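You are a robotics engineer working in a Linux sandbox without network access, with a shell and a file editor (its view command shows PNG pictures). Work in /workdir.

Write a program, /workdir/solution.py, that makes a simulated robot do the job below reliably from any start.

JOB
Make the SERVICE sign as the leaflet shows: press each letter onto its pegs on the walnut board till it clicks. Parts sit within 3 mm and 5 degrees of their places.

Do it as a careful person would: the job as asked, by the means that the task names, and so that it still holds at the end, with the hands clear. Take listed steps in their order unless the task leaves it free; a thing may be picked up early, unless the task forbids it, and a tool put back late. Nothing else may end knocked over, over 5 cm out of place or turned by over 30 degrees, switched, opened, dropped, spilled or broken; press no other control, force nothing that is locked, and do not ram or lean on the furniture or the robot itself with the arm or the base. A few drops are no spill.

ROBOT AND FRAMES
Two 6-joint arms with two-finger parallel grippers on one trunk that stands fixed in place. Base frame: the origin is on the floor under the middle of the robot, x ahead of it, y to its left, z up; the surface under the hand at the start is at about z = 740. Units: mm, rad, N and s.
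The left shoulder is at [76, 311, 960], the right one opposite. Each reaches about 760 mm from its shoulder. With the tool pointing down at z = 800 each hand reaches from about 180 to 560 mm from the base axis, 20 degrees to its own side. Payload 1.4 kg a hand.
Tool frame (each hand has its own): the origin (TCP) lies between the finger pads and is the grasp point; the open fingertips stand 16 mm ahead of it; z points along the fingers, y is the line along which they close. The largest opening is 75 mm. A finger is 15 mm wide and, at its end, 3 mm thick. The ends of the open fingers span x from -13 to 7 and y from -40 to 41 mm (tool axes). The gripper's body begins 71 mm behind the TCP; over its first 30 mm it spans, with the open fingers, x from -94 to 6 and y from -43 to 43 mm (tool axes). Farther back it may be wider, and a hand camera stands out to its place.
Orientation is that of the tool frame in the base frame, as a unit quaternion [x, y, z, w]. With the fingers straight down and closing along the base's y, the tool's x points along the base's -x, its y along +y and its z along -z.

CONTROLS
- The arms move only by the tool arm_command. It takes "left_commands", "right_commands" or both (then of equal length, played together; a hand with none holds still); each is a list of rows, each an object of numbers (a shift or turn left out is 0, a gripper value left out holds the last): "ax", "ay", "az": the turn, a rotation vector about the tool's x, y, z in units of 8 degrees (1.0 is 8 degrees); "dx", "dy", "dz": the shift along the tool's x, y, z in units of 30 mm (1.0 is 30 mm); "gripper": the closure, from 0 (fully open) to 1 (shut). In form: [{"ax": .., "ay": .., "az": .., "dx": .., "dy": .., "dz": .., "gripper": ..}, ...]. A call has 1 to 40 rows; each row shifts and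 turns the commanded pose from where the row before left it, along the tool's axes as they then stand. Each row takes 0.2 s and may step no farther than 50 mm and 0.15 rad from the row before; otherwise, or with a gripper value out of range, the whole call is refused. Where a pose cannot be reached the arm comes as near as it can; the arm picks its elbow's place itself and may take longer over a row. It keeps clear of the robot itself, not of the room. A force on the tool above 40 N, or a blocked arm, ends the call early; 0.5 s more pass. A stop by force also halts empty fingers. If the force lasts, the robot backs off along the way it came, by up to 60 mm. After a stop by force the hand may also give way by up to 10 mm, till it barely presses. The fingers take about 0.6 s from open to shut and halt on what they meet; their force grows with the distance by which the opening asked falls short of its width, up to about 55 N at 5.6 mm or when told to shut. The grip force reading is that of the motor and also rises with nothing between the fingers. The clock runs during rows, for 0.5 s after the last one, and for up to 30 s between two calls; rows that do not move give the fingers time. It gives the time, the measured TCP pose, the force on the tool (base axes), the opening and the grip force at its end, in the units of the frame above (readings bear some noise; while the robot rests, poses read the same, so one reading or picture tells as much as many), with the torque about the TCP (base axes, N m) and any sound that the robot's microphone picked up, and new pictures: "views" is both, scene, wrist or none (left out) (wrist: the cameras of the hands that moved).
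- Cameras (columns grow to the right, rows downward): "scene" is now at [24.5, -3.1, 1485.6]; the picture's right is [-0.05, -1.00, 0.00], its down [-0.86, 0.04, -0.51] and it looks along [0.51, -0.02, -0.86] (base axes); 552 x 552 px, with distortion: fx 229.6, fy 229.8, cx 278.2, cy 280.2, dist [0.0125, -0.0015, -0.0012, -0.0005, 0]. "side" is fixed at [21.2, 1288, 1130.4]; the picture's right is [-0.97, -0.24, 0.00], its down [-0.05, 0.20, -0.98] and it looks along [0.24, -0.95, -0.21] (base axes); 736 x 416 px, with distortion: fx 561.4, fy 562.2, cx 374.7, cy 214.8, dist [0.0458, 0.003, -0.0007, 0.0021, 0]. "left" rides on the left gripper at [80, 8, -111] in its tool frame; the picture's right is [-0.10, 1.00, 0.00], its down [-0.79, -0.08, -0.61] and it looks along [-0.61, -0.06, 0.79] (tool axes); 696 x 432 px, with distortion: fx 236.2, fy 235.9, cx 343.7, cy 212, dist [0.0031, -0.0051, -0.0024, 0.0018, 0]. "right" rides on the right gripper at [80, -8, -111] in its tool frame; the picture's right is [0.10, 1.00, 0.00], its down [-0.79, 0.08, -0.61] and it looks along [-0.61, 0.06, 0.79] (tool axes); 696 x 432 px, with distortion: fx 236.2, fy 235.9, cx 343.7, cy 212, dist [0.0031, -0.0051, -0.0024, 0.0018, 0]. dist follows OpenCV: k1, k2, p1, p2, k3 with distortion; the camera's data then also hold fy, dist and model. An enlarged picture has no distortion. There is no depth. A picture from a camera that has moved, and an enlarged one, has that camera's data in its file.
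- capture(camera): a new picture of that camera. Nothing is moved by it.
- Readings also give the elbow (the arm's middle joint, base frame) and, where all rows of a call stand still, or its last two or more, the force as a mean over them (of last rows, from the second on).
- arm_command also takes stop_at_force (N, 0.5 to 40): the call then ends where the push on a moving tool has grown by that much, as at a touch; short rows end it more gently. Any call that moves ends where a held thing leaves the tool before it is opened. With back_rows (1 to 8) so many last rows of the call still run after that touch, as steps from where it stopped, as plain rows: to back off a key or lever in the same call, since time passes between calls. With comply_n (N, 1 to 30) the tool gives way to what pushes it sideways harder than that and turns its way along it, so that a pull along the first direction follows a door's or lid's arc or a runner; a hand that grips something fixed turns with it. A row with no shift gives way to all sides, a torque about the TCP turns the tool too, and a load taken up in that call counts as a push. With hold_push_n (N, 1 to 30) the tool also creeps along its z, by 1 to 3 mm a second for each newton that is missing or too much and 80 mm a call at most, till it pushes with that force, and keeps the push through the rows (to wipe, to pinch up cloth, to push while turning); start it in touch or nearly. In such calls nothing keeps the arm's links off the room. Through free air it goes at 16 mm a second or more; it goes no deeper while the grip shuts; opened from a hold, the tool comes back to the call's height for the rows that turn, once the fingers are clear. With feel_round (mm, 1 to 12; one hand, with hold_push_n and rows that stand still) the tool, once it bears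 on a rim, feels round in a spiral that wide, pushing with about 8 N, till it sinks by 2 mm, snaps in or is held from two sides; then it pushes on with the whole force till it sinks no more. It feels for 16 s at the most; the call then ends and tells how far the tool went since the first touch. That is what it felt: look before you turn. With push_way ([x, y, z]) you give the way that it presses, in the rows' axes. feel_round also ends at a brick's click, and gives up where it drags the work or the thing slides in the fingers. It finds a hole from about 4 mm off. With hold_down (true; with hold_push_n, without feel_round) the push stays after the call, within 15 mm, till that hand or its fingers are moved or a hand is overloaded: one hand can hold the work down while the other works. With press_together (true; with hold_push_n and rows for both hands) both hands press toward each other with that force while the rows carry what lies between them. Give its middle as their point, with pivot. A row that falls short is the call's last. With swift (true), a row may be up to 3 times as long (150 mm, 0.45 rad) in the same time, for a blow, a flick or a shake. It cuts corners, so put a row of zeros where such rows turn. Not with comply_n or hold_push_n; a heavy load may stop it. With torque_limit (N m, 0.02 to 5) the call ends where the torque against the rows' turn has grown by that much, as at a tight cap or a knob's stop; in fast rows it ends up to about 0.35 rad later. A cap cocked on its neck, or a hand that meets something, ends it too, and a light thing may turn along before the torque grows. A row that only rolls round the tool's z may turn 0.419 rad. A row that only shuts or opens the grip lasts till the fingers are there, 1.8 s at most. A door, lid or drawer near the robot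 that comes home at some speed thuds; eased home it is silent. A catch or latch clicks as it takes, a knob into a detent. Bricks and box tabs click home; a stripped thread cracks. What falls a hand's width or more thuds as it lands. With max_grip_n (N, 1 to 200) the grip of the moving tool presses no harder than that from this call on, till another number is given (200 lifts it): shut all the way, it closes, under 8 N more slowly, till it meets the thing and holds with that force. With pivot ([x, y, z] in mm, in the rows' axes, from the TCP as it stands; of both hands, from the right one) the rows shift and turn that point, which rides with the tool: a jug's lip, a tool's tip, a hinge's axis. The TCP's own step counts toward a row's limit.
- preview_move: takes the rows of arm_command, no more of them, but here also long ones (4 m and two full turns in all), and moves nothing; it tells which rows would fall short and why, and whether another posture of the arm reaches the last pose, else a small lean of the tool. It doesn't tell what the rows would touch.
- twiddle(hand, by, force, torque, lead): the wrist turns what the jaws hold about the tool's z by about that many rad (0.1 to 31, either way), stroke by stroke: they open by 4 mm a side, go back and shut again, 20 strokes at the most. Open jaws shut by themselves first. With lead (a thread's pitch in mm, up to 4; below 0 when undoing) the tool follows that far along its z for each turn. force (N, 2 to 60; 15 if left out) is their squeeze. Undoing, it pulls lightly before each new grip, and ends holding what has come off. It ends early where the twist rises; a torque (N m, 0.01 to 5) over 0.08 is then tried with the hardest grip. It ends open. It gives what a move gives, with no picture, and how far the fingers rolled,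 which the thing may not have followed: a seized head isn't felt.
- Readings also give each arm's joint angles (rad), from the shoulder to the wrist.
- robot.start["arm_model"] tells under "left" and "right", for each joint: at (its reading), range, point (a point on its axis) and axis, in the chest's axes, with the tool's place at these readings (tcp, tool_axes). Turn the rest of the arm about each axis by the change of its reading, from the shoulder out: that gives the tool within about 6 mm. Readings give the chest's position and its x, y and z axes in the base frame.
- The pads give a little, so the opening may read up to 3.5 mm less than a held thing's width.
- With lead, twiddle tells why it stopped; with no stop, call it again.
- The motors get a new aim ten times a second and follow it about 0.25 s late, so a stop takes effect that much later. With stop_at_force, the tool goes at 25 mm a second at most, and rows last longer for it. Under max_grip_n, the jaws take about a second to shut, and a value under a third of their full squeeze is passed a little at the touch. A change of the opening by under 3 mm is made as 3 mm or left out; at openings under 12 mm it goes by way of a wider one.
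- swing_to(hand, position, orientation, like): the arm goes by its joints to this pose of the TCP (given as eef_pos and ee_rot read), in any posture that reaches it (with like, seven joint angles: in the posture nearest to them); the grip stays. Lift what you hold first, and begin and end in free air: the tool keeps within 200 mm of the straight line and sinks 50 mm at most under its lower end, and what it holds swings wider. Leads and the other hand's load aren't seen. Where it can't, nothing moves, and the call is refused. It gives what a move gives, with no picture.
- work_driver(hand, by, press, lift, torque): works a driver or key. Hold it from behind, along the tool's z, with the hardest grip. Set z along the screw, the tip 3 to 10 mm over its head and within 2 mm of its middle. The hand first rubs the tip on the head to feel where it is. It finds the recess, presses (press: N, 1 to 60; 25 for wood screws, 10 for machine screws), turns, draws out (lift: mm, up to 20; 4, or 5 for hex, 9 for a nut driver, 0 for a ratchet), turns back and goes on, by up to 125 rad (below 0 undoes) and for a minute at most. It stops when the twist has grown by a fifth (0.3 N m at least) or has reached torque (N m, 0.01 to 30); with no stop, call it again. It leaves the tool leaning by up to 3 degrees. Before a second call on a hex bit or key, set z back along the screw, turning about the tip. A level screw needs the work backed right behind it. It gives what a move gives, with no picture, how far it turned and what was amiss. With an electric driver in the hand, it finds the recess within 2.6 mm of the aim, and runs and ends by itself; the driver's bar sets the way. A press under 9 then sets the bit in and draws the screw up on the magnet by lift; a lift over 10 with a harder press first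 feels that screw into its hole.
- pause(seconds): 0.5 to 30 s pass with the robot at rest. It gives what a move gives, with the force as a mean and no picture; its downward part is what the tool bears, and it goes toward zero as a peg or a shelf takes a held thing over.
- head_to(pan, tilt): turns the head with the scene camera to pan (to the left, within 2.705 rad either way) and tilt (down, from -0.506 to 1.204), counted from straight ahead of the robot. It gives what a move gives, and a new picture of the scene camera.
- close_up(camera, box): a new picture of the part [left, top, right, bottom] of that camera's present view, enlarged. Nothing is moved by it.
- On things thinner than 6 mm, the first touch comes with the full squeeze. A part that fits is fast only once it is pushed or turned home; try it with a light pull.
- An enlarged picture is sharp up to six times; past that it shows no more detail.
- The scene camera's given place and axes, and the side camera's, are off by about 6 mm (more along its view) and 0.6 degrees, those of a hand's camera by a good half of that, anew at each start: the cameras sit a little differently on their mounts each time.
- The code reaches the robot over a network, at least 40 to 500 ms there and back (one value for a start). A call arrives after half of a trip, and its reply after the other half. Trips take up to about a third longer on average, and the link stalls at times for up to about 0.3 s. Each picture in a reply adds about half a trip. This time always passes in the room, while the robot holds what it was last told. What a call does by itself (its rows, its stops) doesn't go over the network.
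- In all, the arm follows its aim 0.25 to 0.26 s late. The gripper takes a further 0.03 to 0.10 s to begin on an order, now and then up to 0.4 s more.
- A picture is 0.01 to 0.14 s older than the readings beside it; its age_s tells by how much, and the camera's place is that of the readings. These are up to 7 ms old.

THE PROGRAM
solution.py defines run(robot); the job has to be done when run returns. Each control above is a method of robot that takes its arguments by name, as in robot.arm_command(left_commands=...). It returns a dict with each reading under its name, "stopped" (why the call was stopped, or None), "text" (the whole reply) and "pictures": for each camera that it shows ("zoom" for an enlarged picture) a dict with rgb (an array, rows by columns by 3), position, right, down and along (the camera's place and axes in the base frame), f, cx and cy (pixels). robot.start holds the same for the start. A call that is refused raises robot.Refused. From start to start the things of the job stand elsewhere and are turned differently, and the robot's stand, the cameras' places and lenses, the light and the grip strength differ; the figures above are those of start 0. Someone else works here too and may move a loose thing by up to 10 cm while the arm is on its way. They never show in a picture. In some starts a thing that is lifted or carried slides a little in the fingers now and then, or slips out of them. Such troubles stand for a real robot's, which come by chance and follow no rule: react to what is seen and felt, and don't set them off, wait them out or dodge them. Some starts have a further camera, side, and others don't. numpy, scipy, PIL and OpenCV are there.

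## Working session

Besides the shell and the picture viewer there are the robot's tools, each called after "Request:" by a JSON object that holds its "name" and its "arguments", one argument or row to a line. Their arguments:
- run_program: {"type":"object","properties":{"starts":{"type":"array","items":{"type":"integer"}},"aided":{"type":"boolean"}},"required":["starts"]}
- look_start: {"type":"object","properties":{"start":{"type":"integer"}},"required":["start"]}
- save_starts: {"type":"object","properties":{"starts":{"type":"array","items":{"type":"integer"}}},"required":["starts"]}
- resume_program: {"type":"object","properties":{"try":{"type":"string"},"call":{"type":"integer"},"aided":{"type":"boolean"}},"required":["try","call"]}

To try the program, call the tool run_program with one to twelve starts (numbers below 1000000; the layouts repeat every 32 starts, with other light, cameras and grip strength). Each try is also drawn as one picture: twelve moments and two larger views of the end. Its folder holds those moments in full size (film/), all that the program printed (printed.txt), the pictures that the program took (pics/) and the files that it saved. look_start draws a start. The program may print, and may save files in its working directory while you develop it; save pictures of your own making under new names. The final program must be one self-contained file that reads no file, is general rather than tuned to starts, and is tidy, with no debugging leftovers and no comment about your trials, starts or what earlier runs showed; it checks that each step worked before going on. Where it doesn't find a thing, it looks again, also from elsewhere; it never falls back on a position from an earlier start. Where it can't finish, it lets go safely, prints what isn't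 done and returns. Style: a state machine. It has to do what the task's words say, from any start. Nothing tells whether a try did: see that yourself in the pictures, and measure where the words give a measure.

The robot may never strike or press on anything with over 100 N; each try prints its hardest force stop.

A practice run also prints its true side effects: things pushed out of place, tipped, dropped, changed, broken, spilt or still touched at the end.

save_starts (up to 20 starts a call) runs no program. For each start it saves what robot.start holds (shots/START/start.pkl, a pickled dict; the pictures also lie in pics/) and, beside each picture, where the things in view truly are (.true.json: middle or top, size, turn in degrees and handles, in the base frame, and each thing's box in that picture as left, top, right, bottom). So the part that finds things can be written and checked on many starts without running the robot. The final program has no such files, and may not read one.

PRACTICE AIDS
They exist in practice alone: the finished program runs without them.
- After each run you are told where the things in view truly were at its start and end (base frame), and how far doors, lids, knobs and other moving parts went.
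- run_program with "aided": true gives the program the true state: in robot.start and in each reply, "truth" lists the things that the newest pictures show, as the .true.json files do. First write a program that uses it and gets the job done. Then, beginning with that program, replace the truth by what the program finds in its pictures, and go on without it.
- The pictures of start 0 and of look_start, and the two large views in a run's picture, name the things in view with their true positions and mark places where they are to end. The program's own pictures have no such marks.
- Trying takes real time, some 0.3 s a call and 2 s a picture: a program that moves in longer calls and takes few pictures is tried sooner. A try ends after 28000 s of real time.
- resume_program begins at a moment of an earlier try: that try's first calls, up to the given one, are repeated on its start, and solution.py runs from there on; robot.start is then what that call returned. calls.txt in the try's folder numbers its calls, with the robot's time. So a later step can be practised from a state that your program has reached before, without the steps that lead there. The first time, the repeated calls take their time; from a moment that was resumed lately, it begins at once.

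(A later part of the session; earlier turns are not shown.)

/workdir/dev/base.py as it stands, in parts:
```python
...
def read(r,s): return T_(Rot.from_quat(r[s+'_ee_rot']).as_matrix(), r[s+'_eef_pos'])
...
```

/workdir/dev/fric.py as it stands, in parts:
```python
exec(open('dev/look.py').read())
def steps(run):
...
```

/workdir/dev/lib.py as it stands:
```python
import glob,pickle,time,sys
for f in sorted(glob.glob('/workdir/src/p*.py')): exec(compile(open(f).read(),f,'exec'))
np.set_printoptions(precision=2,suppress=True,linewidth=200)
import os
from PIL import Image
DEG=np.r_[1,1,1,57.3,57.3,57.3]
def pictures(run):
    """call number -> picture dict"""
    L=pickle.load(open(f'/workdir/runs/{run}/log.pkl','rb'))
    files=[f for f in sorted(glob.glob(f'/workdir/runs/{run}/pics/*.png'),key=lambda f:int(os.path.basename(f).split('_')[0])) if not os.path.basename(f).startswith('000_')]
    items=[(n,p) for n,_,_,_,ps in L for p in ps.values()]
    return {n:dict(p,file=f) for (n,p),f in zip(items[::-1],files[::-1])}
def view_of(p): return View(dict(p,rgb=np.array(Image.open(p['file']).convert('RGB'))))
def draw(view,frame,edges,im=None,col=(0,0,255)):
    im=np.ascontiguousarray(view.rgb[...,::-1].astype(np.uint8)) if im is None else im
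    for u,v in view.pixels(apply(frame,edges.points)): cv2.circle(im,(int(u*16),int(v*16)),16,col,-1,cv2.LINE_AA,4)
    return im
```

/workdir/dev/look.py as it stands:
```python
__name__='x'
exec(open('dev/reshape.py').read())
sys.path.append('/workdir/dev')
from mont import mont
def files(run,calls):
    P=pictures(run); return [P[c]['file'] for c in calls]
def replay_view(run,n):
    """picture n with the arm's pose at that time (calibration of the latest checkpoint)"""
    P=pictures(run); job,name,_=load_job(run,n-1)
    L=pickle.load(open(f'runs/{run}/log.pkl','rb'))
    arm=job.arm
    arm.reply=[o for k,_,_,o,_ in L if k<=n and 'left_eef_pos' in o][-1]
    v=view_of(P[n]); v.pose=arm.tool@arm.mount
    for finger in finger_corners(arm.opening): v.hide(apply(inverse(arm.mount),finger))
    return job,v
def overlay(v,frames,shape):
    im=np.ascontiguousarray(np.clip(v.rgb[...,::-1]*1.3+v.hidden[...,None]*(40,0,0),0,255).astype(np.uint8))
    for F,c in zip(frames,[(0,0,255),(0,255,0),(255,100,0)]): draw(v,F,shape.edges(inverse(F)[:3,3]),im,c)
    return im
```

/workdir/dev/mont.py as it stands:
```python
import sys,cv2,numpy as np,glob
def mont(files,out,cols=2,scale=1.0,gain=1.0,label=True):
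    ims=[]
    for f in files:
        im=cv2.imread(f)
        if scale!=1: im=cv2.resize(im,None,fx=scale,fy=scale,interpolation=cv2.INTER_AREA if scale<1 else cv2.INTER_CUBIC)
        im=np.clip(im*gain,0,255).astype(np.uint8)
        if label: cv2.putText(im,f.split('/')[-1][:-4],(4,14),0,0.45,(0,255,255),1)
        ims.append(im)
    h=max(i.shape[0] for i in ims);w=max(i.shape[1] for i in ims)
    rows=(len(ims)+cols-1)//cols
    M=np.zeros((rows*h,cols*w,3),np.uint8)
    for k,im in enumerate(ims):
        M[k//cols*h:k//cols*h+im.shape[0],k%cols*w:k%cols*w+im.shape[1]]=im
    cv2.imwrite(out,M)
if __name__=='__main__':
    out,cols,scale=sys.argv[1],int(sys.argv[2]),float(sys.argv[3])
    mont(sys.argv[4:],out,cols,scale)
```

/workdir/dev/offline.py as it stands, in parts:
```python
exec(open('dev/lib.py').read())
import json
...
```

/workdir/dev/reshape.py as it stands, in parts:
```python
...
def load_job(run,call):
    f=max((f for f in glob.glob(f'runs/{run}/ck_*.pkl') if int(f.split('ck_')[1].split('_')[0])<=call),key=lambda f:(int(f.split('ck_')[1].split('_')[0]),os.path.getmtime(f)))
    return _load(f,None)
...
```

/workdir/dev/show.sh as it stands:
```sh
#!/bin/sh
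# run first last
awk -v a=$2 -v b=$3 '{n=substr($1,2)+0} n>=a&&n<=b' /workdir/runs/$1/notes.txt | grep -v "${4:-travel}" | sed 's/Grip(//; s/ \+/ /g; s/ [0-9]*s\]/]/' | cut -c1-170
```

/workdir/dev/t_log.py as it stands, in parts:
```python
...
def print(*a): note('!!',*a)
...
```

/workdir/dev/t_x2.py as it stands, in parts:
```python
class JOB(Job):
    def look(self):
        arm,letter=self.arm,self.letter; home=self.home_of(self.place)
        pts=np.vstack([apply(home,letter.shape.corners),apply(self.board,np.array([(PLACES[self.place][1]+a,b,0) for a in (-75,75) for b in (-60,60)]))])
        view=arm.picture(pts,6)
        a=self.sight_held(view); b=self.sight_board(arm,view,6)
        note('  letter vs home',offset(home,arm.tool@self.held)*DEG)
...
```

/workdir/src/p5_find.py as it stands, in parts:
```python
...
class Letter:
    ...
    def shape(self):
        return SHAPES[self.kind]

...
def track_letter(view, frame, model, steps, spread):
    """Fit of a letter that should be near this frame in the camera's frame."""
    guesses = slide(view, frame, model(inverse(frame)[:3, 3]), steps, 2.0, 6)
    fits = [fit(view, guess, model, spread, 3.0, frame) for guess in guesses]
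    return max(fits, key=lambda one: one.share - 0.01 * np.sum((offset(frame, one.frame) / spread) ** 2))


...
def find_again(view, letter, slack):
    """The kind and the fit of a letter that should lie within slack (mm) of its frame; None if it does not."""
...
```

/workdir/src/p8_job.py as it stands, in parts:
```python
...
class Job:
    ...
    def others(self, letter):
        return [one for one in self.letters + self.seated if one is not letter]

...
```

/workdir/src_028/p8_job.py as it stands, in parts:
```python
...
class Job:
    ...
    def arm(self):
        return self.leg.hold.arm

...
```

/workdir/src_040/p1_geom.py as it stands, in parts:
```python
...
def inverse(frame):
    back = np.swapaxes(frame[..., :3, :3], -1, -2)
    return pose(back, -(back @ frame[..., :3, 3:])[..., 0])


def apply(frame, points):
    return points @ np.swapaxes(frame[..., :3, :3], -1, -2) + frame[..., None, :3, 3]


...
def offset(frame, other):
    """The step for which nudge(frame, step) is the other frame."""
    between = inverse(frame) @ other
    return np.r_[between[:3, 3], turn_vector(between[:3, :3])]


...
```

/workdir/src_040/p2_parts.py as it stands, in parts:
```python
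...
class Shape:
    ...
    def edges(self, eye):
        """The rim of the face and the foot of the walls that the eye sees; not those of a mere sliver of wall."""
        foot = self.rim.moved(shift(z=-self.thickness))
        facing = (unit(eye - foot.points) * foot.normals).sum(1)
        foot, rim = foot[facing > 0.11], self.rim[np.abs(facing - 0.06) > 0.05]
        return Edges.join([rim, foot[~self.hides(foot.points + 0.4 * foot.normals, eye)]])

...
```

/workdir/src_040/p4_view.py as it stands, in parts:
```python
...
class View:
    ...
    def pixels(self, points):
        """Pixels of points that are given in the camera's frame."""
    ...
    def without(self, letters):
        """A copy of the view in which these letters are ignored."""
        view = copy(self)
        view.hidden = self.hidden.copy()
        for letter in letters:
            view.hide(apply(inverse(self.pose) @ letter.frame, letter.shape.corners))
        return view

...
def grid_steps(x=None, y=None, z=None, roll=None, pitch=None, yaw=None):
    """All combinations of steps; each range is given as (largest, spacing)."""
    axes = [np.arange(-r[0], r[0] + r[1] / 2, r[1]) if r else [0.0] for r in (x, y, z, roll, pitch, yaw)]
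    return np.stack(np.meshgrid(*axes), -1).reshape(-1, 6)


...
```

Request:
{"name": "run_program", "arguments": {
  "starts": [10,114,120,121,122,124,125,126,127,128,129,130]
}}

```text
start 10: the program ran to its end; ended at 860 s after 500 calls; force stops 0; side effects: none; picture: runs/043_start10/film.png
truly, at the start (base frame, mm): letter s middle [601.0, -7.0, 749.0], turned 25.0 degrees; letter e middle [530.0, 450.0, 749.0], turned 168.0 degrees; letter r middle [322.0, -115.0, 749.0], turned -39.0 degrees; letter v middle [616.0, -274.0, 749.0], turned -173.0 degrees; letter i middle [310.0, 194.0, 747.0], turned -64.0 degrees; letter c middle [443.0, 354.0, 749.0], turned -111.0 degrees; letter e middle [597.0, -121.0, 749.0], turned -28.0 degrees; letter f middle [412.0, -292.0, 749.0], turned -96.0 degrees; letter l middle [565.0, 230.0, 749.0], turned -95.0 degrees
truly, at the end (base frame, mm): letter s middle [432.0, 207.0, 772.0], turned 90.0 degrees; letter e middle [432.0, 144.0, 772.0], turned -90.0 degrees; letter r middle [432.0, 81.0, 772.0], turned -90.0 degrees; letter v middle [432.0, 12.0, 772.0], turned -91.0 degrees; letter i middle [432.0, -39.0, 772.0], turned 90.0 degrees; letter c middle [432.0, -86.0, 772.0], turned -91.0 degrees; letter e middle [432.0, -149.0, 772.0], turned -90.0 degrees
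placed 7

start 114: the program ran to its end; ended at 921 s after 633 calls; force stops 0; side effects: none; picture: runs/043_start114/film.png
truly, at the start (base frame, mm): letter s middle [556.0, 353.0, 749.0], turned 168.0 degrees; letter e middle [468.0, 320.0, 749.0], turned 169.0 degrees; letter r middle [252.0, -253.0, 749.0], turned -70.0 degrees; letter v middle [547.0, -343.0, 749.0], turned -30.0 degrees; letter i middle [250.0, 118.0, 747.0], turned -96.0 degrees; letter c middle [349.0, 390.0, 749.0], turned 66.0 degrees; letter e middle [317.0, -434.0, 749.0], turned -155.0 degrees; letter f middle [412.0, -342.0, 749.0], turned -96.0 degrees; letter l middle [565.0, 180.0, 749.0], turned -95.0 degrees
truly, at the end (base frame, mm): letter s middle [432.0, 157.0, 772.0], turned 90.0 degrees; letter e middle [432.0, 94.0, 772.0], turned -90.0 degrees; letter r middle [432.0, 31.0, 772.0], turned -90.0 degrees; letter v middle [432.0, -38.0, 772.0], turned -90.0 degrees; letter i middle [432.0, -89.0, 772.0], turned 90.0 degrees; letter c middle [432.0, -137.0, 772.0], turned -90.0 degrees; letter e middle [432.0, -199.0, 772.0], turned -90.0 degrees; letter f middle [412.0, -342.0, 749.0], turned -96.0 degrees
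placed 7

start 120: the program ran to its end; ended at 642 s after 458 calls; force stops 0; side effects: none; picture: runs/043_start120/film.png
truly, at the start (base frame, mm): letter s middle [472.0, 411.0, 749.0], turned -153.0 degrees; letter e middle [320.0, 236.0, 749.0], turned -65.0 degrees; letter r middle [460.0, -430.0, 749.0], turned -56.0 degrees; letter v middle [314.0, 38.0, 749.0], turned -7.0 degrees; letter i middle [310.0, 116.0, 747.0], turned 66.0 degrees; letter c middle [432.0, 563.0, 749.0], turned 90.0 degrees; letter e middle [576.0, -340.0, 749.0], turned 57.0 degrees; letter f middle [462.0, -242.0, 749.0], turned -96.0 degrees; letter l middle [615.0, 280.0, 749.0], turned -95.0 degrees
truly, at the end (base frame, mm): letter s middle [482.0, 257.0, 772.0], turned -90.0 degrees; letter e middle [482.0, 194.0, 772.0], turned -90.0 degrees; letter r middle [482.0, 131.0, 772.0], turned -90.0 degrees; letter v middle [482.0, 62.0, 772.0], turned -91.0 degrees; letter i middle [482.0, 11.0, 772.0], turned -90.0 degrees; letter c middle [482.0, -37.0, 772.0], turned -90.0 degrees; letter e middle [482.0, -99.0, 772.0], turned -90.0 degrees
placed 7

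start 121: the program ran to its end; ended at 646 s after 461 calls; force stops 0; side effects: none; picture: runs/043_start121/film.png
truly, at the start (base frame, mm): letter s middle [545.0, 457.0, 749.0], turned 76.0 degrees; letter e middle [297.0, 240.0, 749.0], turned 30.0 degrees; letter r middle [294.0, -460.0, 749.0], turned -171.0 degrees; letter v middle [584.0, -529.0, 749.0], turned 78.0 degrees; letter i middle [532.0, 238.0, 747.0], turned 38.0 degrees; letter c middle [276.0, 86.0, 749.0], turned 14.0 degrees; letter e middle [287.0, -343.0, 749.0], turned -24.0 degrees; letter f middle [412.0, -392.0, 749.0], turned -96.0 degrees; leaflet middle [752.0, -156.0, 873.0], turned -95.0 degrees
truly, at the end (base frame, mm): letter s middle [432.0, 107.0, 772.0], turned 90.0 degrees; letter e middle [432.0, -249.0, 772.0], turned -90.0 degrees; letter r middle [432.0, -19.0, 772.0], turned -90.0 degrees; letter v middle [432.0, -88.0, 772.0], turned -90.0 degrees; letter i middle [432.0, -139.0, 772.0], turned -90.0 degrees; letter c middle [432.0, -187.0, 772.0], turned -90.0 degrees; letter e middle [432.0, 44.0, 772.0], turned -90.0 degrees; letter f middle [412.0, -392.0, 749.0], turned -96.0 degrees
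placed 7

start 122: the program ran to its end; ended at 975 s after 626 calls; force stops 0; side effects: none; picture: runs/043_start122/film.png
truly, at the start (base frame, mm): letter s middle [464.0, 428.0, 749.0], turned 147.0 degrees; letter e middle [210.0, 184.0, 749.0], turned -158.0 degrees; letter r middle [588.0, -76.0, 749.0], turned -103.0 degrees; letter v middle [226.0, 1.0, 749.0], turned -116.0 degrees; letter i middle [500.0, 325.0, 747.0], turned 127.0 degrees; letter c middle [295.0, 435.0, 749.0], turned 35.0 degrees; letter e middle [313.0, -396.0, 749.0], turned 99.0 degrees; letter f middle [412.0, -292.0, 749.0], turned -96.0 degrees
truly, at the end (base frame, mm): letter s middle [432.0, 207.0, 772.0], turned 90.0 degrees; letter e middle [432.0, 144.0, 772.0], turned -90.0 degrees; letter r middle [432.0, 81.0, 772.0], turned -90.0 degrees; letter v middle [432.0, 12.0, 772.0], turned -90.0 degrees; letter i middle [432.0, -39.0, 772.0], turned -90.0 degrees; letter c middle [432.0, -87.0, 772.0], turned -90.0 degrees; letter e middle [432.0, -149.0, 772.0], turned -90.0 degrees; letter f middle [412.0, -292.0, 749.0], turned -96.0 degrees
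placed 7

start 124: the program ran to its end; ended at 779 s after 522 calls; force stops 0; side effects: none; picture: runs/043_start124/film.png
truly, at the start (base frame, mm): letter s middle [519.0, 431.0, 749.0], turned 178.0 degrees; letter e middle [628.0, 58.0, 749.0], turned -87.0 degrees; letter r middle [630.0, -132.0, 749.0], turned -162.0 degrees; letter v middle [447.0, -519.0, 749.0], turned 12.0 degrees; letter i middle [619.0, -25.0, 747.0], turned 171.0 degrees; letter c middle [430.0, 320.0, 749.0], turned -93.0 degrees; letter e middle [577.0, -367.0, 749.0], turned 158.0 degrees; letter f middle [462.0, -342.0, 749.0], turned -96.0 degrees; letter l middle [615.0, 180.0, 749.0], turned -95.0 degrees
truly, at the end (base frame, mm): letter s middle [482.0, 157.0, 772.0], turned 91.0 degrees; letter e middle [482.0, -199.0, 772.0], turned -90.0 degrees; letter r middle [482.0, 31.0, 772.0], turned -90.0 degrees; letter v middle [482.0, -38.0, 772.0], turned -90.0 degrees; letter i middle [482.0, -89.0, 772.0], turned -91.0 degrees; letter c middle [482.0, -137.0, 772.0], turned -91.0 degrees; letter e middle [482.0, 94.0, 772.0], turned -90.0 degrees
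placed 7

start 125: the program ran to its end; ended at 886 s after 562 calls; force stops 0; side effects: none; picture: runs/043_start125/film.png
truly, at the start (base frame, mm): letter s middle [555.0, 310.0, 749.0], turned -137.0 degrees; letter e middle [714.0, 153.0, 749.0], turned 37.0 degrees; letter r middle [371.0, -358.0, 749.0], turned 21.0 degrees; letter v middle [609.0, -410.0, 749.0], turned -163.0 degrees; letter i middle [544.0, 222.0, 747.0], turned -91.0 degrees; letter c middle [385.0, 191.0, 749.0], turned 16.0 degrees; letter e middle [600.0, -547.0, 749.0], turned -146.0 degrees; letter f middle [462.0, -442.0, 749.0], turned -96.0 degrees
truly, at the end (base frame, mm): letter s middle [482.0, 57.0, 772.0], turned -90.0 degrees; letter e middle [482.0, -299.0, 772.0], turned -90.0 degrees; letter r middle [482.0, -69.0, 772.0], turned -90.0 degrees; letter v middle [482.0, -138.0, 772.0], turned -90.0 degrees; letter i middle [482.0, -189.0, 772.0], turned -90.0 degrees; letter c middle [482.0, -237.0, 772.0], turned -90.0 degrees; letter e middle [482.0, -6.0, 772.0], turned -90.0 degrees; letter f middle [462.0, -442.0, 749.0], turned -96.0 degrees
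placed 7

start 126: the program ran to its end; ended at 1016 s after 566 calls; force stops 0; side effects: none; picture: runs/043_start126/film.png
truly, at the start (base frame, mm): letter s middle [317.0, 78.0, 749.0], turned 167.0 degrees; letter e middle [590.0, 265.0, 749.0], turned -148.0 degrees; letter r middle [645.0, -336.0, 749.0], turned -73.0 degrees; letter v middle [587.0, -456.0, 749.0], turned -167.0 degrees; letter i middle [570.0, 365.0, 747.0], turned -18.0 degrees; letter c middle [439.0, 373.0, 749.0], turned -29.0 degrees; letter e middle [490.0, -425.0, 749.0], turned 91.0 degrees; letter f middle [462.0, -342.0, 749.0], turned -96.0 degrees
truly, at the end (base frame, mm): letter s middle [482.0, 157.0, 772.0], turned -90.0 degrees; letter e middle [482.0, -199.0, 772.0], turned -90.0 degrees; letter r middle [482.0, 31.0, 772.0], turned -90.0 degrees; letter v middle [482.0, -38.0, 772.0], turned -90.0 degrees; letter i middle [482.0, -89.0, 772.0], turned -90.0 degrees; letter c middle [482.0, -137.0, 772.0], turned -90.0 degrees; letter e middle [482.0, 94.0, 772.0], turned -90.0 degrees
placed 7

start 127: the program ran to its end; ended at 619 s after 407 calls; force stops 0; side effects: none; picture: runs/043_start127/film.png
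truly, at the start (base frame, mm): letter s middle [538.0, 247.0, 749.0], turned 174.0 degrees; letter e middle [397.0, 292.0, 749.0], turned 5.0 degrees; letter r middle [287.0, -134.0, 749.0], turned 120.0 degrees; letter v middle [403.0, -537.0, 749.0], turned -11.0 degrees; letter i middle [602.0, -107.0, 747.0], turned -60.0 degrees; letter c middle [641.0, 255.0, 749.0], turned -158.0 degrees; letter e middle [601.0, -316.0, 749.0], turned -107.0 degrees; letter l middle [615.0, 130.0, 749.0], turned -95.0 degrees; letter f middle [462.0, -392.0, 749.0], turned -96.0 degrees
truly, at the end (base frame, mm): letter s middle [482.0, 107.0, 772.0], turned -90.0 degrees; letter e middle [482.0, 44.0, 772.0], turned -90.0 degrees; letter r middle [482.0, -19.0, 772.0], turned -90.0 degrees; letter v middle [482.0, -88.0, 772.0], turned -90.0 degrees; letter i middle [482.0, -139.0, 772.0], turned 90.0 degrees; letter c middle [482.0, -187.0, 772.0], turned -91.0 degrees; letter e middle [482.0, -249.0, 772.0], turned -90.0 degrees
placed 7

start 128: the program ran to its end; ended at 797 s after 467 calls; force stops 0; side effects: none; picture: runs/043_start128/film.png
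truly, at the start (base frame, mm): letter s middle [566.0, 363.0, 749.0], turned -164.0 degrees; letter e middle [455.0, 261.0, 749.0], turned 5.0 degrees; letter r middle [570.0, -74.0, 749.0], turned 17.0 degrees; letter v middle [283.0, -292.0, 749.0], turned -13.0 degrees; letter i middle [214.0, 344.0, 747.0], turned -93.0 degrees; letter c middle [346.0, 279.0, 749.0], turned 119.0 degrees; letter e middle [541.0, -487.0, 749.0], turned 8.0 degrees; letter f middle [412.0, -392.0, 749.0], turned -96.0 degrees; letter l middle [565.0, 130.0, 749.0], turned -95.0 degrees
truly, at the end (base frame, mm): letter s middle [432.0, 107.0, 772.0], turned -90.0 degrees; letter e middle [432.0, 44.0, 772.0], turned -90.0 degrees; letter r middle [432.0, -19.0, 772.0], turned -90.0 degrees; letter v middle [432.0, -88.0, 772.0], turned -90.0 degrees; letter i middle [432.0, -139.0, 772.0], turned 90.0 degrees; letter c middle [432.0, -186.0, 772.0], turned -90.0 degrees; letter e middle [432.0, -249.0, 772.0], turned -90.0 degrees; letter f middle [412.0, -392.0, 749.0], turned -96.0 degrees
placed 7

start 129: the program ran to its end; ended at 661 s after 424 calls; force stops 0; side effects: none; picture: runs/043_start129/film.png
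truly, at the start (base frame, mm): letter s middle [589.0, -81.0, 749.0], turned 102.0 degrees; letter e middle [352.0, 163.0, 749.0], turned -84.0 degrees; letter r middle [408.0, -602.0, 749.0], turned -110.0 degrees; letter v middle [579.0, -279.0, 749.0], turned -111.0 degrees; letter i middle [289.0, -119.0, 747.0], turned 108.0 degrees; letter c middle [518.0, 339.0, 749.0], turned -102.0 degrees; letter e middle [318.0, -209.0, 749.0], turned 100.0 degrees; letter f middle [412.0, -492.0, 749.0], turned -96.0 degrees; letter l middle [565.0, 30.0, 749.0], turned -95.0 degrees
truly, at the end (base frame, mm): letter s middle [432.0, 7.0, 772.0], turned 90.0 degrees; letter e middle [432.0, -56.0, 772.0], turned -90.0 degrees; letter r middle [432.0, -119.0, 772.0], turned -90.0 degrees; letter v middle [432.0, -188.0, 772.0], turned -91.0 degrees; letter i middle [432.0, -239.0, 772.0], turned -90.0 degrees; letter c middle [432.0, -287.0, 772.0], turned -91.0 degrees; letter e middle [432.0, -349.0, 772.0], turned -90.0 degrees; letter f middle [412.0, -492.0, 749.0], turned -96.0 degrees
placed 7

start 130: the program ran to its end; ended at 954 s after 581 calls; force stops 0; side effects: none; picture: runs/043_start130/film.png
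truly, at the start (base frame, mm): letter s middle [252.0, 208.0, 749.0], turned 173.0 degrees; letter e middle [317.0, 104.0, 749.0], turned 100.0 degrees; letter r middle [563.0, -269.0, 749.0], turned -59.0 degrees; letter v middle [681.0, -401.0, 749.0], turned 46.0 degrees; letter i middle [705.0, 225.0, 747.0], turned 105.0 degrees; letter c middle [518.0, 453.0, 749.0], turned 71.0 degrees; letter e middle [395.0, -430.0, 749.0], turned 40.0 degrees; letter f middle [412.0, -342.0, 749.0], turned -96.0 degrees; letter l middle [565.0, 180.0, 749.0], turned -95.0 degrees
truly, at the end (base frame, mm): letter s middle [432.0, 157.0, 772.0], turned 90.0 degrees; letter e middle [432.0, 94.0, 772.0], turned -90.0 degrees; letter r middle [432.0, 31.0, 772.0], turned -90.0 degrees; letter v middle [432.0, -38.0, 772.0], turned -90.0 degrees; letter i middle [432.0, -89.0, 772.0], turned -90.0 degrees; letter c middle [432.0, -137.0, 772.0], turned -90.0 degrees; letter e middle [432.0, -199.0, 772.0], turned -90.0 degrees; letter f middle [412.0, -342.0, 749.0], turned -96.0 degrees
placed 7
```

```bash
cd /workdir; cp -r src src_043; python3 dev/summ.py 043 | cut -c1-700; grep -l "leant\|hardest" runs/043*/notes.txt
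```

```text
043_start10 Sl> Sl <60 align: left arm: SLIP> Sl <78 grasp: left arm: SLIP> Sl p El p Rl p Vr> VrR> Vr p il> il Il p Cl p Er> Er p END7 500c 859s
043_start114 Sl <26 approach: S is not where it was> Sl p El p Rr> Rl p Vr <236 insert: right arm: it fell short> Vr p il Ir p ir> drag x il> il Il p Cl> Cr p Er p END7 633c 921s
043_start120 Sl <26 approach: S is not where it was> Sl p El p Rr> Rl p Vl p il <243 grasp: fingers do not get down beside lying I> il Il p Cl> Cl p Er> Er p END7 458c 642s
043_start121 Sl p Er p Rr p Vr> Vr p il> il Il> Ir p Cr p El> <410 set_down: left arm: SLIP> Er p END7 461c 645s
043_start122 Sl p Er> <75 grasp: E is not where it was> El> El p Rr> Rl <194 align: left arm: SLIP> bRl <212 grasp: left arm: SLIP> bRl> bRl tip Rl p Vr> Vl p il> il Il p Cl p Er> Er p END7 626c 974s
043_start124 Sl p Er> El p Rr> Rl p Vr p irR> il Ir p Cl> Cr p El> Er p END7 522c 779s
043_start125 Sl p Er> Er p Rr> Rr p Vr> Vr p il> <293 approach: lying I is not where it was> il> il Il> Ir p Cl> Cr p ElR> Er p END7 562c 885s
043_start126 Sl p Er> El p Rr> Rl <168 approach: R is not where it was> Rl p Vr> Vr p il> il Il> Ir p Ir Cl> Cr p El> Er p END7 566c 1016s
043_start127 Sl p El p Rl p Vr p ir> ir Ir p Cl> Cr p Er p END7 407c 619s
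043_start128 Sl p El p Rl> Rl p Vr p il> il Il> Ir p Cl> Cr p Er> Er p END7 467c 796s
043_start129 Sr> <26 approach: S is not where it was> Sr p El p Rr p Vr p ir Ir p Cl> Cr p Er> Er p END7 424c 661s
043_start130 Sl <26 approach: S is not where it was> Sr> Sl p El> El p Rr p Vr> Vr p il> il Il p Cl> Cr p Er> Er p END7 581c 953s
```

```bash
cd /workdir; dev/show.sh 043_start114 222 240 'arch' | cut -c1-260 | head -24; echo ...;  dev/show.sh 043_start114 300 420 'arch\|travel\|  drag\|tumbled' | head -90
```

```text
[222] sink [-0.58 -0.72 3.97] [-3. -2.1 2.7]
[223] sink [-1.33 1.07 4.37] [-2.3 -1.5 1.5]
[224] sink [ 0.02 -0.8 4.4 ] [1.5 1.1 4.9]
[230] held 0.94 0.85 [ 0.17 -0.66 -2.88 5.03 2.12 -0.06]
[230] board 0.94 [-1.06 -0.85 -0.12 0. 0.04 0.15]
[230] letter vs home [ 1.96 0.33 9.64 5.05 1.79 -0.08]
[235] sink [-5.16 -2.98 7.84] [ 0.3 0. -0.5]
[236] >> None ['right hand out of reach, approached as far as the arm can: row 2 (row 2: joint 4 at its end (1 is at the shoulder); short by 4.0 mm and 0.0 rad)']
[236] !! insert: right arm: it fell short
[239] travel right [305.04 -53.18 814.8 ] 17
...
[301] letter V 0.97 0.95 [ 0.9 1.43 -1.7 0.01 0. -0.65]
[301] board 0.94 [ 1.12 1.37 -0.43 -0.06 0.03 -0.35]
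[301] INSPECT V [ 0.07 0.09 -0.06 -0.02 0.21 -0.48] True
[301] PLAN lying I [250.83 113.22 754. ] 2.62 left x=0, y=0, degrees=90, width=72, style='tight', gap=9.0) True 20 None
[304] letter I 0.63 0.83 [ 2.09 1.14 0.79 0.13 -0.01 -0.28]
[304] letter lying I 1.0 0.99 [-1.53 -0.08 -1.02 0.6 0.33 -0.62]
[304] holes I [0.71 0.77]
[307] letter I 1.0 0.75 [ 1.33 1.23 -4.37 -0.54 -0.34 0.14]
[307] letter lying I 1.0 0.96 [ 3.81 1.14 0.5 0.16 -0.46 0.04]
[311] sink [ 0.24 0.15 14.83] [0.4 1.4 0.4]
[312] sink [ 1.04 -0.93 12.62] [-1.4 0.4 -0.7]
[313] sink [ 0.14 -0.88 9.7 ] [ 0.6 0.4 -0.3]
[314] sink [ 1.25 -1.57 7.71] [-0.7 0.2 0.5]
[315] sink [-0.53 0.3 4.41] [-0.1 -0.7 -0.6]
[316] sink [-0.71 1.24 1.9 ] [-0.1 0.3 0.5]
[317] sink [-1.21 1.68 -0.41] [-0.5 -0.2 0.1]
[318] shut 71.4 56.2 [ 0.38 -0.7 0.57 0.26 0.32 0.16]
[321] sink [0.86 0.68 3.16] [-0.3 -0.8 0.6]
[322] sink [0.75 0.19 2.26] [-1.5 0.4 3.9]
[323] sink [ 0.04 -0.41 2.24] [-2.4 2.7 6.5]
[323] turned 71.4 [-1.15 0.02 -0.62 0.06 -0.25 0.16]
[325] PLAN I [247.89 114.21 759. ] 1.23 right x=0, y=0, degrees=0, width=14, style='snug', gap=9.0) True -12 None
[328] letter I 1.0 0.99 [-8.56 -2.25 0.02 0.01 0.03 3.35]
[328] letter lying I 0.54 0.85 [-6.72 0.24 0.19 0.06 0.22 3.34]
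[328] holes I [0.99 0.99]
[331] letter I 1.0 0.95 [ 1.06 -0.87 2.18 -0.69 0.46 0.02]
[331] letter lying I 0.52 0.77 [-1.32 1.92 1.92 0.67 0.04 0.08]
[334] sink [ 0.32 2. 18.5 ] [ 0.1 -0.3 0. ]
[335] sink [-1.35 -0.47 14.77] [ 0.4 -0.7 0. ]
[336] sink [ 0.39 1.15 13.04] [-0.2 -0.7 0.8]
[337] sink [1.1 0.35 7.39] [-0.1 0.1 0.2]
[338] sink [-0.4 0.26 4.17] [-0.4 -0.2 0.4]
[339] sink [-0.09 -0.61 -0.27] [-0.7 -1.6 -0.2]
[340] shut 13.3 55.7 [-0.41 0.59 1.09 0.15 -0.07 0.11]
[344] held 0.92 -0.11 [ 0.19 -0.07 4.32 -0.2 -0.41 0.39]
[344] board 0.89 [ 1.37 -1.97 -0.94 -0.12 -0.12 -0.02]
[344] letter vs home [-3.42 0.48 43.31 0.37 -0.05 0.61]
[347] held 0.86 -0.07 [ 0.01 0.02 -2.73 0.46 0.12 -0.21]
[347] board 0.87 [-1.1 -0.79 -0.04 0.04 0.15 0.08]
[347] letter vs home [ 1.88 1.16 9.35 0.35 -0.01 -0.38]
[352] sink [-0.7 -0.39 6.36] [1.6 0.5 0.3]
[353] sink [-0.93 0.24 4.13] [-0.1 -0.3 -0.9]
[354] sink [-0.64 -0.16 3.84] [-0.6 -0.3 0.1]
[355] sink [-0.12 0.03 3.74] [-1.1 -0.6 0.8]
[356] sink [0.18 0.02 3.44] [-0.8 -0.8 2.5]
[357] sink [ 0.58 -0.19 3.13] [-1.7 -0.7 2.1]
[358] sink [0.01 0.52 3.03] [-1.8 -1.2 2.4]
[359] sink [0.4 1.67 2.8 ] [1.3 0.2 6.2]
[360] sink [1.16 0.18 3.12] [3.7 0.6 5.5]
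[363] letter I 0.93 0.69 [-0.21 -0.13 0.87 -0.42 1.99 -0.5 ]
[363] letter lying I 0.44 0.33 [ 1.55 2.87 0.72 0.27 0.22 -0.53]
[363] board 0.84 [-0.13 -0.05 0.25 0.07 -0.07 0.08]
[363] INSPECT I [-0.06 -0.16 1.76 -0.47 2.04 -0.58] False
[363] press pose 10.000000000000012 (np.float64(7.895966333220511), np.float64(0.40046903559085))
[366] sink [ 1.21 -0.43 8.09] [1.4 0.8 0.5]
[367] sink [1.03 0.65 8.14] [0.6 0.3 0.5]
[368] sink [1.14 0.85 7.67] [-0.4 -1.1 2.3]
[369] sink [1.24 0.55 7.49] [-0.1 -0.6 2.4]
[370] press 12.0 [436.48 -93.81 799.91] [ 0.8 -1. 12.5]
[371] press 16.0 [437.45 -94.36 797.82] [ 0.9 -0.4 15.4]
[372] press 20.0 [436.87 -93.39 796.7 ] [-1. -0.4 20. ]
[373] press 24.0 [434.64 -94.46 795.18] [ 1.5 0.2 23.9]
[374] press 28.0 [434.02 -94.3 792.99] [ 2.6 0.4 28. ]
[378] letter I 0.2 0.81 [ 11.03 5.41 0.07 -0.63 2.48 -15.18]
[378] letter lying I 0.82 0.95 [ 10.21 6.52 3.17 -0.4 -3.13 -21.89]
[378] board 0.81 [ 0.98 0.52 -0.2 -0.16 0.01 -0.11]
[378] INSPECT lying I [ 9.2 5.84 -0.26 -1.19 -1.18 -22.35] False
[378] PLAN lying I [ 437.2 -103.97 780.74] 3.9 right x=0, y=0, degrees=0, width=19, style='snug', gap=9.0) True 10 (array([ 490., -480.]), -112)
[380] letter I 1.0 0.78 [ -6.35 11.94 -17.12 1.38 0.28 0.81]
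[380] letter lying I 0.86 0.92 [-1.58 -1.65 3.59 0.73 0.8 1.25]
[380] board 0.86 [-1.01 2.09 0.49 0.51 -0.1 0.3 ]
[380] holes I [0.99 0.99]
[382] letter I 0.69 0.8 [-1.55 -5.68 5.61 -3.37 -1.13 -0.09]
[382] letter lying I 0.99 0.97 [ 4.61 -8.87 19.39 -4.32 1.21 0.24]
[382] board 0.89 [-0.53 -0.69 -0.52 -0.03 -0.2 0.14]
[382] DRAG lying I [ 438.59 -105.28 782.23] right [[ 1.12 -45.6 -7.14]] 4.41470592884596 [ 70.73 -37.38 -0. ] 84.75801043658532
[384] letter I 0.69 0.86 [ -0.6 3.71 -11.49 1.46 4.81 -0.53]
[384] letter lying I 0.98 0.98 [-0.82 1.53 -0.76 -2.48 0.47 0.78]
[384] board 0.88 [-0.46 0.7 0.38 -0.1 0.07 -0.02]
[388] sink [-0.31 -0.43 9.34] [0.9 0.1 0.7]
[389] sink [ 0.69 -0.55 8.64] [-1.2 -0.5 0.1]
[390] sink [ 0.57 -0.31 6.14] [0.3 0.5 0.1]
[391] sink [-1.27 -1.06 2.79] [-1.1 -0.5 -0.2]
[392] sink [-1.15 0.26 0.48] [ 1.5 1.5 -0.3]
[408] survey [431.93 -26.24 760.7 ] [('C', [352.0, 385.0, 759.0]), ('L', [567.0, 173.0, 759.0]), ('F', [409.0, -348.0, 759.0]), ('E', [314.0, -439.0, 759.0])]
[412] blobs [[426.0, -272.0], [428.0, 220.0], [452.0, -112.0], [698.0, 652.0], [610.0, 652.0], [632.0, 582.0], [482.0, 652.0]]
[412] GUESS lying I [ 451.81 -110.89 759.98] [-0.28 -0.05 0.96] None
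[415] letter I 0.67 0.84 [-0.92 -2.26 -1.25 1.13 1.82 -0.33]
[415] letter lying I 1.0 0.97 [ 0.71 -1.34 1.64 1.29 0.1 -0.41]
[415] board 0.9 [ 0.88 0.57 -0.4 0.18 -0.08 -0.11]
```

```bash
cd /workdir; n=$(grep -n "PLAN I" runs/043_start126/notes.txt | cut -c1-30); echo "$n"; dev/show.sh 043_start126 345 420 'arch\|travel' | head -70
```

```text
358:[353 644s] PLAN I [312.41 
381:[376 682s] PLAN I [310.69 
429:[413 746s] PLAN I [488.18 
[345] shut 71.3 52.3 [-0.69 0.52 -0.06 -0.01 -0.41 0.28]
[348] sink [ 0.53 -0.23 6.83] [-0.7 0.6 -0.3]
[349] sink [ 0.9 -0.31 5.08] [-2.1 0.6 1.4]
[350] sink [ 0.77 -0.46 2.83] [-0.2 -0.1 0.3]
[351] sink [-1.11 0.66 -0.26] [-1. 1.4 2.3]
[351] turned 71.3 [ 0.33 -0.79 1.59 -0.14 0.5 0.17]
[353] PLAN I [312.41 238.66 759. ] 2.17 left x=0, y=0, degrees=0, width=14, style='snug', gap=9.0) True 0 (array([310., 60.]), -67)
[355] letter I 1.0 0.98 [ 4.51 1.05 -1.07 -0.19 0.54 0.94]
[355] letter lying I 0.8 0.85 [ 2.03 1.08 3.76 -0.07 0.32 0.96]
[355] holes I [1. 0.99]
[358] letter I 1.0 0.98 [ 0.56 -0.57 0.2 0.15 0.43 -0.3 ]
[358] letter lying I 0.51 0.8 [-0.87 6.6 -1.99 -1.2 -0.24 -0.49]
[359] sink [-1.47 -0.53 18.71] [-0.1 0.6 0.2]
[360] sink [ 1.14 -0.79 14.04] [-0.6 -0.7 0.3]
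[361] sink [ 1.27 -0.58 10.31] [ 0.3 0.1 -0.1]
[362] sink [-0.15 0.52 5.17] [-1.7 0.1 -0.5]
[363] sink [-0.98 -0.27 0.15] [-0.8 0.3 0.3]
[364] shut 13.3 52.3 [ 1.05 0.03 -0.05 -0.25 0.16 0.06]
[367] held 0.95 0.13 [ 0.15 0.21 -0.37 0.21 0.38 0.03]
[369] sink [0.29 0.96 8.38] [-0.9 1.6 0.9]
[370] sink [ 0.87 -0.79 6.04] [ 0.3 -0.4 -0.2]
[371] sink [0.31 1.1 4.09] [-1.5 1.3 0.9]
[372] sink [-0.94 0.21 2.82] [-0.8 0.2 1.9]
[373] sink [-0.54 0.02 2.72] [-0.8 0.8 3.4]
[374] sink [0.69 0.59 3.09] [ 0.3 -0.5 3.5]
[376] PLAN I [310.69 60.6 759. ] 1.05 right x=0, y=0, degrees=0, width=14, style='snug', gap=9.0) True 10 None
[379] letter I 1.0 0.98 [-2.99 2.44 -2.44 0.34 0.01 0.33]
[379] letter lying I 0.52 0.82 [-1.8 13.17 -8.69 -1.04 0.33 0.48]
[379] holes I [1. 0.99]
[381] letter I 1.0 0.97 [ 0.06 0.18 -0.16 0.03 0.65 -0. ]
[381] letter lying I 0.53 0.8 [-2.4 2.95 1.06 2.18 0.47 0.07]
[382] sink [-1.5 -1.43 16.57] [-0.8 -1.3 -0.6]
[383] sink [ 0.74 1.89 12.75] [ 0.2 0.7 -0.3]
[384] sink [-0.54 -0.56 9.09] [0.6 0.6 0.3]
[385] sink [0.53 0.84 6.16] [-1.4 -1.5 -0.1]
[386] sink [-0.47 0.42 1.74] [0.2 0.3 0.9]
[387] sink [-0.36 -1.32 -0.81] [-0.3 -0.6 2.1]
[388] shut 13.3 52.2 [-0.14 -0.36 1.02 -0.2 -0.07 0.1 ]
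[392] held 1.0 0.3 [ 0.01 -0.03 0.34 -0.28 0.5 -0.24]
[392] board 0.9 [ 0.34 0.46 1.36 -0.31 0.2 -0.01]
[392] letter vs home [-0.7 -0.52 40.26 0.51 0.36 -0.08]
[394] held 1.0 0.4 [ 0.02 -0.02 -0.01 0.02 0.07 0. ]
[394] board 0.94 [ 0.32 -0.83 -0.25 -0. -0.1 0.09]
[394] letter vs home [ 0.26 -0.57 14.37 -0.15 0.16 -0.18]
[396] sink [0.21 0.46 8.27] [-0.8 0.1 0. ]
[397] sink [0.19 0.16 6.49] [-1. -0.4 0. ]
[398] sink [0.47 0.45 1.6 ] [ 0.8 1. -0.6]
[401] letter I 0.93 0.96 [-0.77 -0.46 0.14 -0.19 0.95 0.24]
[401] letter lying I 0.52 0.82 [ 1.21 2.11 1.59 1.76 -0.5 -0.03]
[401] board 0.94 [-1.02 0.02 0.01 0.14 0.06 0.08]
[401] INSPECT I [ 0.2 -0.53 1.36 -0.29 0.9 0.16] False
[401] press pose 10.000000000000012 (np.float64(12.732935545521524), np.float64(0.019147661547069067))
[404] sink [-0.55 -0.9 3.76] [-2.4 -0.6 -1. ]
[405] sink [1.54 0.74 3.14] [ 0. 0.2 -0.2]
[406] sink [1.94 1.25 2.66] [1.4 1.2 3.3]
[407] sink [1.75 0.33 2.54] [-0.2 -0.9 2.1]
[408] press 12.0 [495.51 -92.89 797.05] [-1.3 -0.7 11.3]
[409] >> None ['heard: snap']
[409] press 16.0 [495.31 -92.79 795.57] [ 0.8 -0.3 18.1]
[413] letter I 0.93 0.98 [-0.73 -2.34 2.17 -1.55 -0.4 0.09]
[413] letter lying I 0.49 0.83 [ 1.05 1.99 1.49 1.6 -0.88 -0.36]
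[413] board 0.93 [-0.87 -0.44 0.46 0.01 -0.11 0.1 ]
[413] INSPECT I [ 0.37 -2.56 3. -1.85 0.56 0.17] True
[413] PLAN I [488.18 -93.34 784. ] 1.06 right x=0, y=0, degrees=0, width=14, style='snug', gap=9.0) True 10 None
[415] letter I 0.96 0.98 [ 0.11 2.67 -3.03 1.39 0.78 -0.29]
[415] letter lying I 0.58 0.77 [-2.33 -2.61 10.23 -3.05 0.19 -0.26]
[415] board 0.96 [ 0.34 0.27 -0.21 -0.26 0.13 -0.07]
[415] holes I [0.99 1. ]
[416] letter I 0.99 0.97 [ 0.02 0. -0.14 0.08 0.12 -0.01]
[416] letter lying I 0.45 0.83 [ 2.07 1.83 0.1 -0.6 -0.63 0.02]
```

```bash
cd /workdir; cat > /tmp/b.py <<'E'
exec(open('dev/lib.py').read()); exec(open('dev/look.py').read())
ims=[]
def crop(v,F,sh,col=(0,0,255),F2=None):
    im=np.ascontiguousarray(np.clip(v.rgb[...,::-1]*1.15+v.hidden[...,None]*(40,0,0),0,255).astype(np.uint8))
    px=v.pixels(apply(F,sh.corners)); c=px.mean(0); r=int(np.ptp(px,axis=0).max()/2+15); k=500/(2*r)
    M=np.array([[k,0,250-k*c[0]],[0,k,250-k*c[1]]]); im=cv2.warpAffine(im,M,(500,500),flags=cv2.INTER_CUBIC)
    for G,col in ((F,(0,0,255)),(F2,(0,255,0))):
        if G is None: continue
        for u,w in v.pixels(apply(G,sh.edges(inverse(G)[:3,3]).points))@M[:,:2].T+M[:,2]: cv2.circle(im,(int(u*16),int(w*16)),20,col,-1,cv2.LINE_AA,4)
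    return im
for run,k in (('043_start126',413),('043_start114',363)):
    job,v=replay_view(run,k); l=job.letter
    kind,res=find_again(v.without(job.others(l)),l,8); print(res.share,offset(inverse(v.pose)@job.goal,res.frame)*DEG,np.sqrt(np.diag(np.linalg.inv(res.information)))*DEG)
    ims.append(crop(v,res.frame,l.shape))
for run,k in (('043_start114',347),):
    job,v=replay_view(run,k); l=job.letter; j2,_,_=load_job(run,362)
    e=inverse(job.arm.mount)@job.arm.held
    res=track_letter(v,e,l.shape.edges,grid_steps((3, 1), (4, 1), (6, 2), yaw=(0.06, 0.03)),(5, 8, 8, 0.2, 0.2, 0.2)); print(res.share,offset(e,res.frame)*DEG,np.sqrt(np.diag(np.linalg.inv(res.information)))*DEG)
    ims.append(crop(v,res.frame,l.shape,F2=e))
cv2.imwrite('/tmp/v.png',np.hstack(ims))
E
python3 /tmp/b.py
```

```text
0.9295774647887324 [-0.49 -2.86  3.55 -1.83  0.49  0.27] [0.04 0.38 0.47 0.29 1.41 0.08]
0.9295774647887324 [-0.21 -0.13  2.07 -0.42  1.99 -0.5 ] [0.04 0.09 0.33 0.34 2.38 0.09]
0.8571428571428571 [ 0.01  0.02 -2.73  0.46  0.12 -0.21] [0.19 0.15 0.86 0.25 4.42 0.39]
```

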